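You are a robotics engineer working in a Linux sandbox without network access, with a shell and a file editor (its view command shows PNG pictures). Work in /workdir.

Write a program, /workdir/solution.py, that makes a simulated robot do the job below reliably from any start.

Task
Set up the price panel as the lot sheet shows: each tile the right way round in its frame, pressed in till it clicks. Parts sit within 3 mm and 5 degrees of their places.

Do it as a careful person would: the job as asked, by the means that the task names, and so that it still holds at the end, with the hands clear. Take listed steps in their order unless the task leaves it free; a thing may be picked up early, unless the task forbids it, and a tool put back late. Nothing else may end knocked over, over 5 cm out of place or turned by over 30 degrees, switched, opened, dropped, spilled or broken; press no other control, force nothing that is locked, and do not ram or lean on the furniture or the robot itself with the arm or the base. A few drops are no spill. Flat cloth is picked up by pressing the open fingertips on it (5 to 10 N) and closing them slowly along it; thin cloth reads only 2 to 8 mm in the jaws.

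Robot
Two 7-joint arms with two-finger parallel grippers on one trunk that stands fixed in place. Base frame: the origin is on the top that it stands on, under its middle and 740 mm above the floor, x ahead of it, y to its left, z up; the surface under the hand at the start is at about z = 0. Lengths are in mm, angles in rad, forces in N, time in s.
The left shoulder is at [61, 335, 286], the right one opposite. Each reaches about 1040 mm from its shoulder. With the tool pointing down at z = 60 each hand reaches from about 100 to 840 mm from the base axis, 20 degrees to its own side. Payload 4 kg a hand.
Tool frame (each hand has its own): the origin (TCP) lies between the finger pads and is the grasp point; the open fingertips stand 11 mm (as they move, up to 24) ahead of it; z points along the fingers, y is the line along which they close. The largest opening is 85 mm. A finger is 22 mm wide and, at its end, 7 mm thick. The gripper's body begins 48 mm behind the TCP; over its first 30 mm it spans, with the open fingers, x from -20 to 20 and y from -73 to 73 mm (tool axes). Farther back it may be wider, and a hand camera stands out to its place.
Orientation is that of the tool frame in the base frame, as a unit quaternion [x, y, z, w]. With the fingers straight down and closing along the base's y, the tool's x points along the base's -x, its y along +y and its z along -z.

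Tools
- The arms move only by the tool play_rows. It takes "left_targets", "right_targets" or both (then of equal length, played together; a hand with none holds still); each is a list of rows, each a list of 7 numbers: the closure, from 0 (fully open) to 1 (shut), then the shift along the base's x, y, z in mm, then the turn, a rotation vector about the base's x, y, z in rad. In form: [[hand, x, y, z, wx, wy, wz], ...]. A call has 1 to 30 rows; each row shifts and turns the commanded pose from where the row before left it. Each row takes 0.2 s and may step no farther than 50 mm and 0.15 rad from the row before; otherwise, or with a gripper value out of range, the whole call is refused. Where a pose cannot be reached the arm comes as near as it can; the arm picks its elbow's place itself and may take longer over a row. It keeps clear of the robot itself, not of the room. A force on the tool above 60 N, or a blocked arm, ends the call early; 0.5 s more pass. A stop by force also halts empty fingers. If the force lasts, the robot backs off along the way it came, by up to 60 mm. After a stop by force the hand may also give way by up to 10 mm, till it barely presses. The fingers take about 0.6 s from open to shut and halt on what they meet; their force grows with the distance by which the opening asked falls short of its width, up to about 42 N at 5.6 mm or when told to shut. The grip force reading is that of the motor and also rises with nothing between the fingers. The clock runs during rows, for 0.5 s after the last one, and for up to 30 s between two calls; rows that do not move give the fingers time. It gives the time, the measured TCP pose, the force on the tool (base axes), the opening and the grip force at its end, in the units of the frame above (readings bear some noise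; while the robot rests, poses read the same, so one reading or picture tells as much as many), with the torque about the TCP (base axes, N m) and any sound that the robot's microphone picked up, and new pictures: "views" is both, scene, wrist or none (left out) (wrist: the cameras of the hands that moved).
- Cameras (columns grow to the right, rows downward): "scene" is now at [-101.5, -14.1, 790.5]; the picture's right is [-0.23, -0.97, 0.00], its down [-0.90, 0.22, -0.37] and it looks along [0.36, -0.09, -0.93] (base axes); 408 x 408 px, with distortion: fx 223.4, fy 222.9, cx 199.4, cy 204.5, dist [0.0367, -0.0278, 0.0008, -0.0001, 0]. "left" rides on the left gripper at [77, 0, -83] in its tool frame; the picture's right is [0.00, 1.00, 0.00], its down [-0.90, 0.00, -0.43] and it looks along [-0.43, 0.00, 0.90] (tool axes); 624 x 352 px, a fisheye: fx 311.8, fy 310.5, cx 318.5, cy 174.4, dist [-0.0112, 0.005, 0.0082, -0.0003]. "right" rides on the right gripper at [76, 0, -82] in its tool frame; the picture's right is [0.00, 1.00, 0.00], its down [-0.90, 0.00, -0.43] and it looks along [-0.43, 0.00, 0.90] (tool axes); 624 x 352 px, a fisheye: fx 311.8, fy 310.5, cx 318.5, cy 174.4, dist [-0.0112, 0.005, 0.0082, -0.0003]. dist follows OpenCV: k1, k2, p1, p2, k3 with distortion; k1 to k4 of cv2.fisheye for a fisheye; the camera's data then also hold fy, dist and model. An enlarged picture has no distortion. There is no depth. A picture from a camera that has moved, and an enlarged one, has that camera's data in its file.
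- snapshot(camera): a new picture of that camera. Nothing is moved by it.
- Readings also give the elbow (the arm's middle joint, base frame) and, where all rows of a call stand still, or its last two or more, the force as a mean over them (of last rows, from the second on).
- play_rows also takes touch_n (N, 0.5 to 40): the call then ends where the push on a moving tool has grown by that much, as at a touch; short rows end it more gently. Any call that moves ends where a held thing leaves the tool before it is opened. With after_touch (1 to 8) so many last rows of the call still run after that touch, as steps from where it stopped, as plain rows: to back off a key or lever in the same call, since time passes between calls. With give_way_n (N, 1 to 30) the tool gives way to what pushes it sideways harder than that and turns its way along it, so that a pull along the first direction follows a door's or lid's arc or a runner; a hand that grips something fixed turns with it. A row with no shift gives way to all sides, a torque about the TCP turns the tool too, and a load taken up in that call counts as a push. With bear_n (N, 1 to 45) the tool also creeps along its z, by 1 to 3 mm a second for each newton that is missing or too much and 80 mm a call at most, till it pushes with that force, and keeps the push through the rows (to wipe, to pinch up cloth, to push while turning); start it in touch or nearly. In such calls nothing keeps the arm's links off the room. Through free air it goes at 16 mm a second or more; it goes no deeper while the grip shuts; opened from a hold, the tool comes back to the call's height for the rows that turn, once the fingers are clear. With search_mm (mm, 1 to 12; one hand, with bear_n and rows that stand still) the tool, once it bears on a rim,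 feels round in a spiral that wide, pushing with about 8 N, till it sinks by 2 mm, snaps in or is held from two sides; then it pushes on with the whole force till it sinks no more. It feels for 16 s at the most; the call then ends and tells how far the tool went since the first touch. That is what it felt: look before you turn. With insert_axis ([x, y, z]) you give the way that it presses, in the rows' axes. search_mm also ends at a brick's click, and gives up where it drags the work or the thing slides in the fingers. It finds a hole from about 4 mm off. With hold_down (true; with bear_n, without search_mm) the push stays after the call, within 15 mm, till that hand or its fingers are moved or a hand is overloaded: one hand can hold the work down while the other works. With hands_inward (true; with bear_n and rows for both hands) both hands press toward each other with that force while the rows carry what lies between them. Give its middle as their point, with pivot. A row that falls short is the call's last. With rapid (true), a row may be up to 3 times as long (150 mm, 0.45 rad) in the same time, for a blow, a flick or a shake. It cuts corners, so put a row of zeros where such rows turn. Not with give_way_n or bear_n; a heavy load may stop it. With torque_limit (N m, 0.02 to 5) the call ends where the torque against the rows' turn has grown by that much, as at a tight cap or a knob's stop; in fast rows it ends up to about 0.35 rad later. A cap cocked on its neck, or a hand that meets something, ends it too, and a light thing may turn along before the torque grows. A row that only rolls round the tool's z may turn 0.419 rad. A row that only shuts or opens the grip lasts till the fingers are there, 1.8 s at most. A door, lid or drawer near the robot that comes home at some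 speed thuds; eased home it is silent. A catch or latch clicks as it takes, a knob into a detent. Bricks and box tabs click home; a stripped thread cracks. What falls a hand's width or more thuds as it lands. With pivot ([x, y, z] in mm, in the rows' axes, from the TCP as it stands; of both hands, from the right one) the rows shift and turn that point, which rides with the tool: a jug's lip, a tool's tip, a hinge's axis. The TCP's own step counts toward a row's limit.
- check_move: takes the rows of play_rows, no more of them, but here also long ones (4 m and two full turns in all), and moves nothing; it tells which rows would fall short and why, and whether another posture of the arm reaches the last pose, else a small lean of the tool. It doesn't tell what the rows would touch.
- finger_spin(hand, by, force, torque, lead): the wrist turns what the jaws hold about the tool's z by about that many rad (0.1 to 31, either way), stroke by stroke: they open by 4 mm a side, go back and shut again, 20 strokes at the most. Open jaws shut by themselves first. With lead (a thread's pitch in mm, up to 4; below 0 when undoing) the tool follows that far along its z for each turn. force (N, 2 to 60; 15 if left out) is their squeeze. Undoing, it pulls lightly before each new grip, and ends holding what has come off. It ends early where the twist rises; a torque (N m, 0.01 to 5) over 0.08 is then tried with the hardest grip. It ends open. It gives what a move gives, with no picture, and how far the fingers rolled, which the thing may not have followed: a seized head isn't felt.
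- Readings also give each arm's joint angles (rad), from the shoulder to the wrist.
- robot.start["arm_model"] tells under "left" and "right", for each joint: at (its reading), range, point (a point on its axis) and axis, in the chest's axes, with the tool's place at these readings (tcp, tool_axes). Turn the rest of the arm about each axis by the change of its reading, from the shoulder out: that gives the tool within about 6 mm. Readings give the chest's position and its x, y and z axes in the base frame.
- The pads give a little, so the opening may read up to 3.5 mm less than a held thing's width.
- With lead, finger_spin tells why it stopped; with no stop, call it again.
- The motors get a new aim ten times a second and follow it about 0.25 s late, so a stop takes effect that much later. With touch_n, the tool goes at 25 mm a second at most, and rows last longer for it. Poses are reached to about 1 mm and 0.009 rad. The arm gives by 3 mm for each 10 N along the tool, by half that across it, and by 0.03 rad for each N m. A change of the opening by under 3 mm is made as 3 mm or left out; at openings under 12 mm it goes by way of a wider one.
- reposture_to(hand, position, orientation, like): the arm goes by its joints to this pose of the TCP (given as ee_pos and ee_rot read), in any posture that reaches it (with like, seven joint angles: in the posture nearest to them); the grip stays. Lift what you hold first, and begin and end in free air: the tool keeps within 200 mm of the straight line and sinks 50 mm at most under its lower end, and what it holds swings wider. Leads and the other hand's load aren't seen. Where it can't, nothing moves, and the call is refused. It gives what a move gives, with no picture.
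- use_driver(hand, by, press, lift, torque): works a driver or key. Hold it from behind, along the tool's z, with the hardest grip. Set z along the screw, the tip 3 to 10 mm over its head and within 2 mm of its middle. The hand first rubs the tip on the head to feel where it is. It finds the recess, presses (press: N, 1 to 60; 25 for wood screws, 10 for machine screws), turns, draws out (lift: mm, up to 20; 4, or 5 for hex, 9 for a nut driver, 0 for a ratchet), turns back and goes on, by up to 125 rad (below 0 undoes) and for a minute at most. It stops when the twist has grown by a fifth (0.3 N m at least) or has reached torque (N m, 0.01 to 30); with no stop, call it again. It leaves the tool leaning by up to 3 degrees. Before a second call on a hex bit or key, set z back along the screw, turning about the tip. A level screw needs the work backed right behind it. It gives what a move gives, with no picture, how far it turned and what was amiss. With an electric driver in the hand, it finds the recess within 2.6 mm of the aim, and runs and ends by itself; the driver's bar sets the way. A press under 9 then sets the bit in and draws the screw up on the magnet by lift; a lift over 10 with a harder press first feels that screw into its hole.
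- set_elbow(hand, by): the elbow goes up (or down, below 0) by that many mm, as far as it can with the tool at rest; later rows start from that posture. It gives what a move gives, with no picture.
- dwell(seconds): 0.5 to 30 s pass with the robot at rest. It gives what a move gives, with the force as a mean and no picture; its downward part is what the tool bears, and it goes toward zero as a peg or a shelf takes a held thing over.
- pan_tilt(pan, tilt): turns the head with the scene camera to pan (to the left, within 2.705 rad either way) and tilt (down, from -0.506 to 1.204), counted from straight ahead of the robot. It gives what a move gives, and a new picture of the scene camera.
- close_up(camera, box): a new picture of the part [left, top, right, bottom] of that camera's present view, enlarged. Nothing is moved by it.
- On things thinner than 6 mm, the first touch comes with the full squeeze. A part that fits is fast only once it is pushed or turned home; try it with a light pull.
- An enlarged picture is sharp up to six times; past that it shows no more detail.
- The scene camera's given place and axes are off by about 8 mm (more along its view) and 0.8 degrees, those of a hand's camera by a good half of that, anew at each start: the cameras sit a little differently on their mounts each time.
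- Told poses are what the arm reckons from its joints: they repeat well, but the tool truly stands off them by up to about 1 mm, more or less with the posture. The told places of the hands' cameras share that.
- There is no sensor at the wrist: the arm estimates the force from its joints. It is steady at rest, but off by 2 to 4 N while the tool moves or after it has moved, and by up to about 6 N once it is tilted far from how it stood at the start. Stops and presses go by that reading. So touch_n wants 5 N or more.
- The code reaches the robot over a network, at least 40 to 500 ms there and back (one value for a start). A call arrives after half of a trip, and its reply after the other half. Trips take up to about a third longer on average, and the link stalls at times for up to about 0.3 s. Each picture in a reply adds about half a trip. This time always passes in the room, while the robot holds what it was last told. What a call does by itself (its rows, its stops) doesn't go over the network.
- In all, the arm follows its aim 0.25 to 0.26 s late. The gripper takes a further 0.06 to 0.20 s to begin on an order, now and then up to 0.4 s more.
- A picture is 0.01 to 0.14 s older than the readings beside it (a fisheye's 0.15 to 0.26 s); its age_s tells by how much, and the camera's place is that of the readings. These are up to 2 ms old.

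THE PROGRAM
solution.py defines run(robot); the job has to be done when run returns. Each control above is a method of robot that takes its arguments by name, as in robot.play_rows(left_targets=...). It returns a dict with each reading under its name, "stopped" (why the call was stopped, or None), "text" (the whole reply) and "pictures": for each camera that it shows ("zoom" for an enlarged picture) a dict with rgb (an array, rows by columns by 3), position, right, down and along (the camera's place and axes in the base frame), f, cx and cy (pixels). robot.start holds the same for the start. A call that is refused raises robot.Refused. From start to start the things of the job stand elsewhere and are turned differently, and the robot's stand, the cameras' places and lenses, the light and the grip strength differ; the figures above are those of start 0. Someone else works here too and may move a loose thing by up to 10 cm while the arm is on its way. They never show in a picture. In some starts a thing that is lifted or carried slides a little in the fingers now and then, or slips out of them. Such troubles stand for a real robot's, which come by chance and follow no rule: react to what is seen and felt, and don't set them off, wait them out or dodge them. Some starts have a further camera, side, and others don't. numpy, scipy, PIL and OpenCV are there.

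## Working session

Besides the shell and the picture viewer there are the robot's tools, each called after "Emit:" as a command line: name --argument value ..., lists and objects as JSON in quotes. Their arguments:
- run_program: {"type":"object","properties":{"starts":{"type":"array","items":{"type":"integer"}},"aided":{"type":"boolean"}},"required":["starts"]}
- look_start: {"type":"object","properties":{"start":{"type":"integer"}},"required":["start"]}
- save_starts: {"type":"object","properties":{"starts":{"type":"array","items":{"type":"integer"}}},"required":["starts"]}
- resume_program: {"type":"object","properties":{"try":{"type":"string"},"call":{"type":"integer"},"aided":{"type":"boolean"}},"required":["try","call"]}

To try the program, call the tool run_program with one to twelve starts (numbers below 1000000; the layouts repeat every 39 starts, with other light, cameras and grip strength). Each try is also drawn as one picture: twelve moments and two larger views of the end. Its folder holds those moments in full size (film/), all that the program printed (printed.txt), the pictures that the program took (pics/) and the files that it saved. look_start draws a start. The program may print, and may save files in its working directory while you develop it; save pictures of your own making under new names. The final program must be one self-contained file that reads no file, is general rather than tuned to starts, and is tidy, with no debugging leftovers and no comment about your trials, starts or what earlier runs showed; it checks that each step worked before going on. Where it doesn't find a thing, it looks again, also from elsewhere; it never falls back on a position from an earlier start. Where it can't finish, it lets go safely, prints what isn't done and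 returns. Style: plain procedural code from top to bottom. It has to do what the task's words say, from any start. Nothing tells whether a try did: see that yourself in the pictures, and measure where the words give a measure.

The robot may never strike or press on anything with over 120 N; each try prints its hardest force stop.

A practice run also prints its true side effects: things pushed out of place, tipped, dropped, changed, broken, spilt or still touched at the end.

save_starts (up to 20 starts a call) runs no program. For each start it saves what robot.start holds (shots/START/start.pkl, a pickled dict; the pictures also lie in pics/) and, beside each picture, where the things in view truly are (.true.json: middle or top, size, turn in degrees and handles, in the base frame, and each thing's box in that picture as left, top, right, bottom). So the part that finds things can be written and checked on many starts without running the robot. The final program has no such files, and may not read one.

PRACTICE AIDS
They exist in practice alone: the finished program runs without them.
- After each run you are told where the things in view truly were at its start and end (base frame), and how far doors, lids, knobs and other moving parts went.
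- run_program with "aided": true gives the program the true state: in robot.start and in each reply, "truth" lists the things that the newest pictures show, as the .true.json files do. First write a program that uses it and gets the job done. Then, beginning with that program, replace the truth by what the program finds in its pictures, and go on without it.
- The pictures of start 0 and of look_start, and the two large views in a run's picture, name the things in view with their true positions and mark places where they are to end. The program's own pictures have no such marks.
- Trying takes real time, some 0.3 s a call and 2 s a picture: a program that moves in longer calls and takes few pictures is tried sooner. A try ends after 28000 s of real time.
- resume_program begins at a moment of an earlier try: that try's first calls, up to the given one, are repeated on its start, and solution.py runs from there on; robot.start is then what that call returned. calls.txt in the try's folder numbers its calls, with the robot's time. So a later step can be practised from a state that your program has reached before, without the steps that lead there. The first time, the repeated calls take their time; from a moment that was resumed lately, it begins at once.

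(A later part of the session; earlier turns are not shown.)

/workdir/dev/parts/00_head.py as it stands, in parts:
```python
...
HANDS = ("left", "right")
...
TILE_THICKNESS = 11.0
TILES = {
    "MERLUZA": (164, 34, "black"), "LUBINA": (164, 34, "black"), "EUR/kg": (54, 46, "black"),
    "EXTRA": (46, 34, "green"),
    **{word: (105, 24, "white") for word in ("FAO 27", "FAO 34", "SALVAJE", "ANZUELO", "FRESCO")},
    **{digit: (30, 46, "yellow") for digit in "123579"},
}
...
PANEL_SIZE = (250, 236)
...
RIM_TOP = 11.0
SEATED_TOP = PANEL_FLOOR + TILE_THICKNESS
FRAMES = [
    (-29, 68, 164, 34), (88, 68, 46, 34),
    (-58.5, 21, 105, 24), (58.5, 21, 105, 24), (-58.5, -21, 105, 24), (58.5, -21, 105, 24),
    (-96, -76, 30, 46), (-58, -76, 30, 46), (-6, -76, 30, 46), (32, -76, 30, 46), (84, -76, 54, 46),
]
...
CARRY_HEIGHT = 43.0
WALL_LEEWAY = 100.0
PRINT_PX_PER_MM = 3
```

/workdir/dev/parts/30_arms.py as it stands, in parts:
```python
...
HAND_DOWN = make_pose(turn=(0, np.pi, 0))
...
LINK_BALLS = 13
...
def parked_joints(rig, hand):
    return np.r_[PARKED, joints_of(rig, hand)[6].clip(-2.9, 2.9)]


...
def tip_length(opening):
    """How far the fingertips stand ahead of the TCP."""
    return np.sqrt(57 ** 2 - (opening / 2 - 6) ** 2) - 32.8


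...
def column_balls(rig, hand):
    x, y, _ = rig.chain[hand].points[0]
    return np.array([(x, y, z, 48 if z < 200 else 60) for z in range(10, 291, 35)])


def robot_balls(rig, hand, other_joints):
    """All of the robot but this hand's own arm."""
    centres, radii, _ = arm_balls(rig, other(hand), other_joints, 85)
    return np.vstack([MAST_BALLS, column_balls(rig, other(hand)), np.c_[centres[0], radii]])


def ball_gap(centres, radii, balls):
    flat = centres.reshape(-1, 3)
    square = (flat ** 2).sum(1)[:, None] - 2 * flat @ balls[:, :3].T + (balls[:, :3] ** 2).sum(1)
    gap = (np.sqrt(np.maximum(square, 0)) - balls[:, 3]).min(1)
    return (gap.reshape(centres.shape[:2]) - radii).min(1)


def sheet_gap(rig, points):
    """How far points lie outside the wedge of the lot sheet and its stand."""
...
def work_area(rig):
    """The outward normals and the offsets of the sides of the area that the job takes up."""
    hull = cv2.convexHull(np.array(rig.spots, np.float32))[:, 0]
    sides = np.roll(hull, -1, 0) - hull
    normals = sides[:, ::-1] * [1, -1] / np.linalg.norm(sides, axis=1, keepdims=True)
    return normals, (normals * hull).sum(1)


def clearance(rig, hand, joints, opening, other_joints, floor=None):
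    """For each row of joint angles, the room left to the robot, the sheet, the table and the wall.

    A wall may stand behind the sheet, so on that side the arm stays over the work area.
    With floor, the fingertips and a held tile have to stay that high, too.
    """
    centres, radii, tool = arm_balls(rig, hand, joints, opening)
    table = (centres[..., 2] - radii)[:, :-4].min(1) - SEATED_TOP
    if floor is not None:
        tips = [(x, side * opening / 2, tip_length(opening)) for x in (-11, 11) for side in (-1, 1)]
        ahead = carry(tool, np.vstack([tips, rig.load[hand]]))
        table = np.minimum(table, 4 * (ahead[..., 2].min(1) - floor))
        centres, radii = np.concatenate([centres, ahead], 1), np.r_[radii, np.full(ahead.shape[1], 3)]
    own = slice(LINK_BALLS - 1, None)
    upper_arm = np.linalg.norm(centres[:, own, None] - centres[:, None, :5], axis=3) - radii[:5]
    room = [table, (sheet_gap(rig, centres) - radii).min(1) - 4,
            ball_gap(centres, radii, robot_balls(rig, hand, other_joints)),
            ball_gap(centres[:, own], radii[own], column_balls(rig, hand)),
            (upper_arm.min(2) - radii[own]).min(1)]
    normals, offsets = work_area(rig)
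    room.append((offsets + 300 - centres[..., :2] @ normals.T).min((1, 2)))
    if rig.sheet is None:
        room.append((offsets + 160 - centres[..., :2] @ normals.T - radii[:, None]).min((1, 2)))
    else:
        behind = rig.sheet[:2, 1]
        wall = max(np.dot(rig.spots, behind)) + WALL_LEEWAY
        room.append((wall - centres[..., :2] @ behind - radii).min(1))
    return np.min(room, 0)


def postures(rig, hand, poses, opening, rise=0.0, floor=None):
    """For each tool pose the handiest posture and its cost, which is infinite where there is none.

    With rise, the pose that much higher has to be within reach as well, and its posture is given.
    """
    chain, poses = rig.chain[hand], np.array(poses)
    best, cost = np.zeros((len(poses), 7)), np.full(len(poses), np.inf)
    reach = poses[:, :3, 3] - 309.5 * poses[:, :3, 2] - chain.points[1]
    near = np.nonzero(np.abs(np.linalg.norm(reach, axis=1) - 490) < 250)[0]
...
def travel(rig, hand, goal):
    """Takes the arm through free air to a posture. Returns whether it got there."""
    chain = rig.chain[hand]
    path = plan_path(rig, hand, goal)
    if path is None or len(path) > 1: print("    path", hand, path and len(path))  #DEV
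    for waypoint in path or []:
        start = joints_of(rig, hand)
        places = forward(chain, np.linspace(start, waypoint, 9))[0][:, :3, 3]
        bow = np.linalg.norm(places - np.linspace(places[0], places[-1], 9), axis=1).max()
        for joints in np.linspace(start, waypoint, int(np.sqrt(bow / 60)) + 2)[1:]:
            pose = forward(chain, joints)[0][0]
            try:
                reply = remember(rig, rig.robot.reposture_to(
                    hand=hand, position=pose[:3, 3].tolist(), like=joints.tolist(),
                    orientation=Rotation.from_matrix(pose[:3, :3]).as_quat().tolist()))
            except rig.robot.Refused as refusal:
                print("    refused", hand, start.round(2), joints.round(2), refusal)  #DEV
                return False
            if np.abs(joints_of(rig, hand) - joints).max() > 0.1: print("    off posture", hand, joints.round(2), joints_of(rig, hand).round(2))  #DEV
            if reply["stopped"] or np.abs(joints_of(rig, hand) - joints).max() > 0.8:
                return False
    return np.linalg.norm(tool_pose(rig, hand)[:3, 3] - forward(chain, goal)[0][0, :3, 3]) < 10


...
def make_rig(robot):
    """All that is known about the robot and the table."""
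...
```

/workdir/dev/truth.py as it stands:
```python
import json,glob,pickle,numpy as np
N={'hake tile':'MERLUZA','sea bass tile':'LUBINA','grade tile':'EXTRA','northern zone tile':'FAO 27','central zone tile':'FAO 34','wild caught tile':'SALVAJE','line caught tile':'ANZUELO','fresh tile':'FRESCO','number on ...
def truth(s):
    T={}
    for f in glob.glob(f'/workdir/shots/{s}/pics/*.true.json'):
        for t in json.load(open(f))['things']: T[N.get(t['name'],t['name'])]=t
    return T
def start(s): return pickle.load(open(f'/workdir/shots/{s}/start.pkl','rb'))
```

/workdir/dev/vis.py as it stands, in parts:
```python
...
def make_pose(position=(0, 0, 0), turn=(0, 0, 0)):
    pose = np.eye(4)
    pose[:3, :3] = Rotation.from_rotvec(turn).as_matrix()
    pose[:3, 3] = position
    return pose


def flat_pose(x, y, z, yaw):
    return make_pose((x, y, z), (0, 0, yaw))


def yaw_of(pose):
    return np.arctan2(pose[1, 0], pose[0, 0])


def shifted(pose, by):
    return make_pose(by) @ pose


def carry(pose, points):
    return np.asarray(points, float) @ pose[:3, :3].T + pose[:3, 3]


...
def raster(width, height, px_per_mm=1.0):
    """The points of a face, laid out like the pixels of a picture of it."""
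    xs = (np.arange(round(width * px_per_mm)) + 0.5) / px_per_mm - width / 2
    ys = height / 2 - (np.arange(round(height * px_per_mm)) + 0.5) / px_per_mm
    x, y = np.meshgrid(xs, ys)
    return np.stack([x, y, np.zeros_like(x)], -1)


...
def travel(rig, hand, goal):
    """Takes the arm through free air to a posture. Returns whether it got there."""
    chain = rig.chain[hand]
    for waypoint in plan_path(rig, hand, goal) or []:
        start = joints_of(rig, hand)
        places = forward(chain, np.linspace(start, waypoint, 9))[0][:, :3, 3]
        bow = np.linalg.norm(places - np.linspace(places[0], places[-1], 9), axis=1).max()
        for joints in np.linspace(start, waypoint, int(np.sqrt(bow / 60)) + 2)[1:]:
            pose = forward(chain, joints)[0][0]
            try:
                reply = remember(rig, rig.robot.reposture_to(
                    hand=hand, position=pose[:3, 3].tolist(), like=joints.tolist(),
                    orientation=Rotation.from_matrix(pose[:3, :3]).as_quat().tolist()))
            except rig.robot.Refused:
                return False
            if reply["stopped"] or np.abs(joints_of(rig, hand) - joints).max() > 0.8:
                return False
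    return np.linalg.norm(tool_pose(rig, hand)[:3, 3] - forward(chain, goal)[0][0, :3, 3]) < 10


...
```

```bash
cd /workdir; python - <<'EOF'
p='/workdir/dev/parts/30_arms.py'; s=open(p).read()
a=s.index("    room = [table, (sheet_gap"); b=s.index("def postures")
s=s[:a]+'''    normals, offsets = work_area(rig)
    walled = normals @ rig.sheet[:2, 1] > 0.6 if rig.sheet is not None else np.ones(len(normals), bool)
    leeway = np.where(walled, np.where(np.arange(len(radii)) < LINK_BALLS - 2, 55, 115)[:, None], 230)
    return np.min([
        table,
        (sheet_gap(rig, centres) - radii).min(1) - 4,
        ball_gap(centres, radii, robot_balls(rig, hand, other_joints)),
        ball_gap(centres[:, own], radii[own], column_balls(rig, hand)),
        (upper_arm.min(2) - radii[own]).min(1),
        (offsets + leeway - centres[..., :2] @ normals.T).min((1, 2)),
    ], 0)


'''+s[b:]
open(p,'w').write(s)
p='/workdir/dev/parts/00_head.py'; s=open(p).read()
s=s.replace("WALL_LEEWAY = 100.0\n","")
open(p,'w').write(s)
EOF
cat > dev/build.sh <<'EOF'
#!/bin/bash
# usage: [FINAL=1] build.sh out part...   (joins parts with two blank lines; FINAL strips #DEV lines)
cd /workdir; out=$1; shift
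python3 - "$out" "$@" <<'P'
import sys,os
s='\n\n\n'.join(open(f).read().strip('\n') for f in sys.argv[2:])+'\n'
if os.environ.get('FINAL'):
    s=''.join(l for l in s.splitlines(True) if not l.rstrip().endswith('#DEV')).replace('Refused as refusal:','Refused:')
open(sys.argv[1],'w').write(s)
P
EOF
cat > dev/parts/50_plan.py <<'EOF'
# ---------------------------------------------------------------- choosing grips

TIP_HEIGHT = 3.3
LOOK_HEIGHT = 60.0


def frame_pose(panel, slot):
    """Where the face of a tile lies once it is seated in this frame."""
    return panel @ make_pose((*FRAMES[slot][:2], TILE_THICKNESS))


def at_height(pose, height):
    return flat_pose(*pose[:2, 3], height, yaw_of(pose))


def things_gap(rig, points, but):
    """How far each set of points stays from the panel and from all tiles but the named one."""
    boxes = [(at_height(rig.panel, RIM_TOP), PANEL_SIZE)]
    boxes += [(tile.pose, TILES[name][:2]) for name, tile in rig.tiles.items() if name != but]
    boxes += [(frame_pose(rig.panel, slot), FRAMES[slot][2:]) for slot in rig.seated]
    gaps = []
    for pose, size in boxes:
        local = carry(np.linalg.inv(pose), points)
        beside = (np.abs(local[..., :2]) - np.divide(size, 2)).max(-1)
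        gaps.append(np.maximum(beside, 4 * local[..., 2]).min(-1))
    return np.min(gaps, 0)


def finger_gap(rig, name, tools, span, opening):
    """How far the fingers, closed on a span or opened wider, stay from the things about."""
    points = [(x, side * y, tip_length(span) - back) for x in (-11, -4, 4, 11) for side in (-1, 1)
              for y in (span / 2 + 3, opening / 2 + 7.5) for back in (0, 7, 14, 21)]
    return things_gap(rig, carry(tools, points), name)


def tool_over(x, depth, tilt, span):
    """The tool, leaning about its closing line, with the fingertips this far under a face at x."""
    tip = make_pose((x - 10 * np.sin(tilt), 0, 11 * abs(np.sin(tilt)) - depth), (0, tilt, 0))
    return tip @ HAND_DOWN @ make_pose((0, 0, -tip_length(span)))


def grips(name):
    """The ways to hold a tile: the tool's pose in the tile's frame, the span, the tilt and a cost."""
    width, height = TILES[name][:2]
    for quarter in range(4):
        span, length = (width, height) if quarter % 2 else (height, width)
        if span > 60:
            continue
        far = length / 2 - 14
        for tilt in (0, 0.25, -0.25, 0.5, -0.5, 0.75, -0.75, 0.9, 1.05):
            for x in (0, far / 2, -far / 2, far, -far) if length > 60 else (0, far, -far) if far > 5 else (0,):
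                pose = flat_pose(0, 0, 0, quarter * np.pi / 2) @ tool_over(x, TILE_THICKNESS - TIP_HEIGHT, tilt, span)
                yield SimpleNamespace(pose=pose, span=span, tilt=tilt, cost=2.5 * abs(tilt) + abs(x) / 25)


def ways_to_pick(rig, name, pose):
    """The grips that a hand can take on the tile at this pose, the cheapest first."""
    ways = []
    for span in TILES[name][:2]:
        options = [grip for grip in grips(name) if grip.span == span]
        if not options:
            continue
        tools = pose @ np.array([grip.pose for grip in options])
        room = finger_gap(rig, name, tools, span, span + 10)
        for hand in HANDS:
            joints, costs = postures(rig, hand, tools, span + 10, LOOK_HEIGHT)
            costs += np.clip(4 - room, 0, None) * 0.6 + 0.7 * (hand != rig.active)
            ways += [SimpleNamespace(hand=hand, grip=grip, joints=joints[k], cost=costs[k] + grip.cost)
                     for k, grip in enumerate(options) if costs[k] < np.inf and room[k] > -1]
    return sorted(ways, key=lambda way: way.cost)


def plan_direct(rig, name, slot, ways):
    """The best of the ways to pick that also serves to set the tile into its frame, or None."""
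    frame, plans = frame_pose(rig.panel, slot), []
    for hand in HANDS:
        for span in TILES[name][:2]:
            options = [way for way in ways if way.hand == hand and way.grip.span == span
                       and -0.3 < way.grip.tilt < 0.8]
            if not options:
                continue
            tools = frame @ np.array([way.grip.pose for way in options])
            joints, costs = postures(rig, hand, tools, span + 8, CARRY_HEIGHT - SEATED_TOP)
            room = finger_gap(rig, name, shifted(tools, (0, 0, 1.5)), span, span + 8)
            plans += [SimpleNamespace(**vars(way), goal=None, total=way.cost + costs[k] + way.grip.cost / 2
                                      + 0.15 * np.abs(joints[k] - way.joints).max())
                      for k, way in enumerate(options) if costs[k] < np.inf and room[k] > 2]
    return min(plans, key=lambda plan: plan.total, default=None)


def free_spots(rig, name):
    """Spots in the work area where the tile can lie turned any way, the handiest first."""
    spots = raster(900, 900, 1 / 30).reshape(-1, 3) + [*rig.panel[:2, 3], 0]
    normals, offsets = work_area(rig)
    radius = np.hypot(*TILES[name][:2]) / 2
    room = np.min([things_gap(rig, spots[:, None], name) - 10, sheet_gap(rig, spots) - 90,
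                   (offsets - spots[:, :2] @ normals.T).min(1) + radius,
                   np.linalg.norm(spots, axis=1) - 150], 0) - radius
    reach = np.array([np.linalg.norm(spots[:, :2] - rig.chain[hand].points[1, :2], axis=1) for hand in HANDS])
    cost = np.abs(reach - 480).min(0) + 0.5 * np.linalg.norm(spots - rig.tiles[name].pose[:3, 3], axis=1)
    usable = (room > 8) & (reach.min(0) > 200)
    return spots[usable][np.argsort((cost - 4 * np.minimum(room, 25))[usable])]


def plan_staging(rig, name, slot, ways):
    """A way to pick the tile and a free spot to lay it on, from which it can go into its frame."""
    tried, plans = [], []
    for spot in free_spots(rig, name):
        if any(np.linalg.norm(spot - earlier) < 80 for earlier in tried):
            continue
        tried.append(spot)
        goals = np.array([flat_pose(*spot[:2], TILE_THICKNESS, yaw) for yaw in np.arange(12) * np.pi / 6])
        options = []
        for way in [way for hand in HANDS for way in [way for way in ways if way.hand == hand][:2]]:
            joints, costs = postures(rig, way.hand, goals @ way.grip.pose, way.grip.span + 10, LOOK_HEIGHT)
            options += zip(way.cost + costs + 0.25 * np.abs(joints - way.joints).max(1), goals, [way] * 12)
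        cost, goal, way = min(options, key=lambda option: option[0])
        onward = cost < np.inf and plan_direct(rig, name, slot, ways_to_pick(rig, name, goal))
        if onward:
            plans.append(SimpleNamespace(**vars(way), goal=goal, total=cost + onward.total))
        if len(plans) == 2 or len(tried) == 6:
            break
    return min(plans, key=lambda plan: plan.total, default=None)


def plan_move(rig, name, slot):
    """How to take the tile to its frame (goal None) or to a handier spot first, or None."""
    ways = ways_to_pick(rig, name, rig.tiles[name].pose)
    plans = [plan_direct(rig, name, slot, ways)]
    if ways and (plans[0] is None or plans[0].total > 8):
        plans.append(plan_staging(rig, name, slot, ways))
    return min(filter(None, plans), key=lambda plan: plan.total, default=None)
EOF
cat > dev/tplan.py <<'EOF'
import sys,time; sys.path.insert(0,'dev')
from truth import *
from vis import *
WANT=["MERLUZA","EXTRA","FAO 27","SALVAJE","ANZUELO","FRESCO","1","2","9","5","EUR/kg"]
def tp(t,z): return flat_pose(*t['centre'][:2],z,np.radians(t['yaw']))
def rig_for(s):
    T=truth(s); rig=make_rig(SimpleNamespace(start=start(s)))
    rig.sheet=tp(T['lot sheet'],0); rig.panel=tp(T['price panel'],8)
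    rig.tiles={n:SimpleNamespace(name=n,pose=tp(t,11)) for n,t in T.items() if n in TILES}
    rig.spots+=[p[:2,3] for p in [rig.sheet,rig.panel]+[t.pose for t in rig.tiles.values()]]
    for h in HANDS: rig.reading[h+'_joint angles']=parked_joints(rig,h)
    return rig
if __name__=='__main__':
  for s in map(int,sys.argv[1:]):
    rig=rig_for(s); out=[]; t0=time.time()
    order=sorted([k for k,n in enumerate(WANT) if n in rig.tiles],key=lambda k:np.linalg.norm(rig.tiles[WANT[k]].pose[:2,3]-rig.panel[:2,3]))
    for k in order:
        n=WANT[k]; p=plan_move(rig,n,k); xy=rig.tiles[n].pose[:2,3].astype(int).tolist()
        if p is None: out.append(f'{n}{xy}:NONE({len(ways_to_pick(rig,n,rig.tiles[n].pose))})')
        else:
            if p.total>4 or p.goal is not None or p.grip.tilt: out.append(f"{n}{xy}:{p.hand[0]}{p.grip.tilt}{'' if p.goal is None else '>'+str(p.goal[:2,3].astype(int).tolist())}={p.total:.1f}")
            rig.active=p.hand
        del rig.tiles[n]; rig.seated[k]=n
    print(s,f'{time.time()-t0:.0f}s',*out,flush=True)
EOF
dev/build.sh dev/vis.py dev/parts/[0-5]* dev/parts/90*; export OMP_NUM_THREADS=1 OPENBLAS_NUM_THREADS=1; (python dev/tplan.py $(seq 0 19) > /tmp/p0.txt &  python dev/tplan.py $(seq 20 38) > /tmp/p1.txt; wait); cat /tmp/p0.txt /tmp/p1.txt
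```

```text
0 1s EUR/kg[386, -385]:l0.25=2.2 1[287, -438]:r-0.25=3.3 2[134, -575]:r-0.25=3.3
1 2s EXTRA[93, -118]:l0.25=2.4 ANZUELO[830, 4]:l0.5=3.7 FAO 27[981, -41]:r0.75>[648, -38]=8.0
2 2s ANZUELO[841, -49]:r0.5>[692, -33]=7.5 SALVAJE[774, -202]:r-0.25=2.4 FAO 27[954, -10]:l0.75=7.3
3 2s 5[145, -278]:l-0.25=4.0
4 2s MERLUZA[706, 52]:r-0.25=1.9 ANZUELO[841, -59]:l0.5=7.1 FAO 27[893, 61]:l0.5=4.5
5 2s ANZUELO[840, -25]:l0.5=3.7 FAO 27[864, 60]:l0.5=3.7
6 2s 5[44, -246]:l-0.25=5.2 1[314, -413]:r-0.25=3.0 2[190, -583]:r-0.25=3.7
7 2s 5[176, -327]:l-0.25=3.6 9[416, -350]:l0.25=2.2 EUR/kg[510, -335]:r-0.25=2.4 EXTRA[425, -470]:l0.75=4.8 2[226, -529]:r0.25=3.5
8 2s 5[90, -232]:l-0.25=3.8 EUR/kg[465, -274]:r0.25=5.2 SALVAJE[402, 129]:r-0.25=2.6
9 2s 1[136, -243]:l-0.25=3.2 2[299, -356]:l0.25=2.2 FAO 27[223, 434]:r0.25=2.4
10 1s ANZUELO[833, -146]:r0.5=5.6 FAO 27[982, 9]:NONE(0)
11 2s
12 1s 1[295, -404]:l0.25=2.7 2[98, -543]:r-0.25=3.9
13 2s EUR/kg[494, -272]:l0.25=2.6 1[326, -404]:l0.25=2.1 2[308, -537]:r-0.25=3.3
14 1s 1[339, -367]:l0.5=2.8 2[143, -426]:l0.75=7.5 EXTRA[576, -405]:r-0.25=2.8
15 2s 5[152, -299]:l-0.25=4.3 2[157, -503]:l0.5=4.4
16 1s EUR/kg[417, -310]:l-0.25=1.7 1[303, -404]:r-0.25=2.7 2[234, -476]:r0.25=4.4 FAO 27[209, 397]:l0.5=5.6
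17 2s 9[297, -361]:l0.25=2.9 5[155, -356]:l-0.25=4.1 EUR/kg[371, -407]:l0.25=4.3 1[299, -442]:r-0.25=3.1 2[64, -453]:r-0.5>[363, 33]=7.7 FAO 27[217, 392]:r-0.25=3.7
18 2s 2[107, 240]:r-0.25=3.5 FAO 27[899, 10]:r0.75=5.0 ANZUELO[926, -136]:r0.75=7.1
19 1s ANZUELO[786, -178]:r0.5=4.2 FAO 27[908, -12]:NONE(0)
20 2s MERLUZA[731, 58]:r-0.25=1.8 ANZUELO[865, -39]:r0.5=4.5 FAO 27[951, 66]:l0.75=6.2
21 2s EUR/kg[398, -318]:l-0.25=1.7 5[127, -244]:l0.25=3.6 1[177, -338]:l-0.25=2.7 2[118, -416]:l0.75>[310, 85]=7.3
22 2s 5[150, -339]:l-0.25>[275, -302]=4.5 1[306, -414]:l0.25=3.4 2[34, -503]:r0.5=5.0 FAO 27[314, 350]:r0.25=2.3
23 2s ANZUELO[361, 354]:r0.25=2.1 FAO 27[292, 389]:r0.25=2.1 2[193, -499]:r0.25=3.4
24 2s EUR/kg[479, -415]:r0.25=4.6 9[240, -425]:l0.25=4.1 5[102, -442]:r0.75=5.1 2[171, -572]:r0.25=2.6
25 1s 5[138, -268]:l-0.25=4.3 EUR/kg[452, -365]:l0.25=2.3 EXTRA[495, -451]:r0.25=3.0
26 2s EUR/kg[380, -337]:l0.25=2.3 1[284, -459]:r-0.25=3.9
27 2s EXTRA[149, -241]:l-0.25=1.7 5[-69, 137]:r0.25=2.8 2[-133, -269]:l-0.25=4.4
28 2s EUR/kg[426, -269]:l-0.25=3.4 9[315, -396]:l0.25=4.2 5[233, -427]:l0.25=3.8 2[107, -498]:r0.75=6.4 1[339, -532]:r0.25=3.7
29 2s 9[378, -349]:l-0.25=3.2 5[99, -232]:l-0.25=3.5 EUR/kg[494, -320]:l-0.25=4.8
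30 2s EUR/kg[393, -350]:l0.5=3.3 1[261, -440]:l-0.25=3.7
31 2s 2[179, -476]:r0.5=3.8
32 2s 5[110, -231]:l-0.25=3.4 1[328, -388]:l-0.25=3.9
33 2s 5[139, -255]:l0.5=6.6 FAO 27[304, 371]:r0.25=2.2
34 1s 2[91, -460]:r0.75=6.9
35 2s EUR/kg[443, -384]:r-0.25=3.4 9[333, -408]:l0.25=2.6 1[259, -388]:l0.25=2.0 5[110, -245]:l0.25=3.9
36 2s 9[300, -374]:l0.25=2.4 EUR/kg[384, -419]:l0.5=3.7 5[168, -427]:l0.5>[136, -142]=3.3 2[138, -509]:l0.5>[136, -142]=4.8
37 2s 9[299, -365]:l-0.25=2.8 EUR/kg[480, -314]:l-0.25=1.7 1[352, -453]:r0.5=4.9 2[203, -536]:l0.75=4.1 FAO 27[277, 294]:r0.25=3.7
38 2s 1[328, -382]:l0.25=2.7 EUR/kg[437, -375]:r0.25=3.1 9[173, -310]:l-0.25=2.6
```

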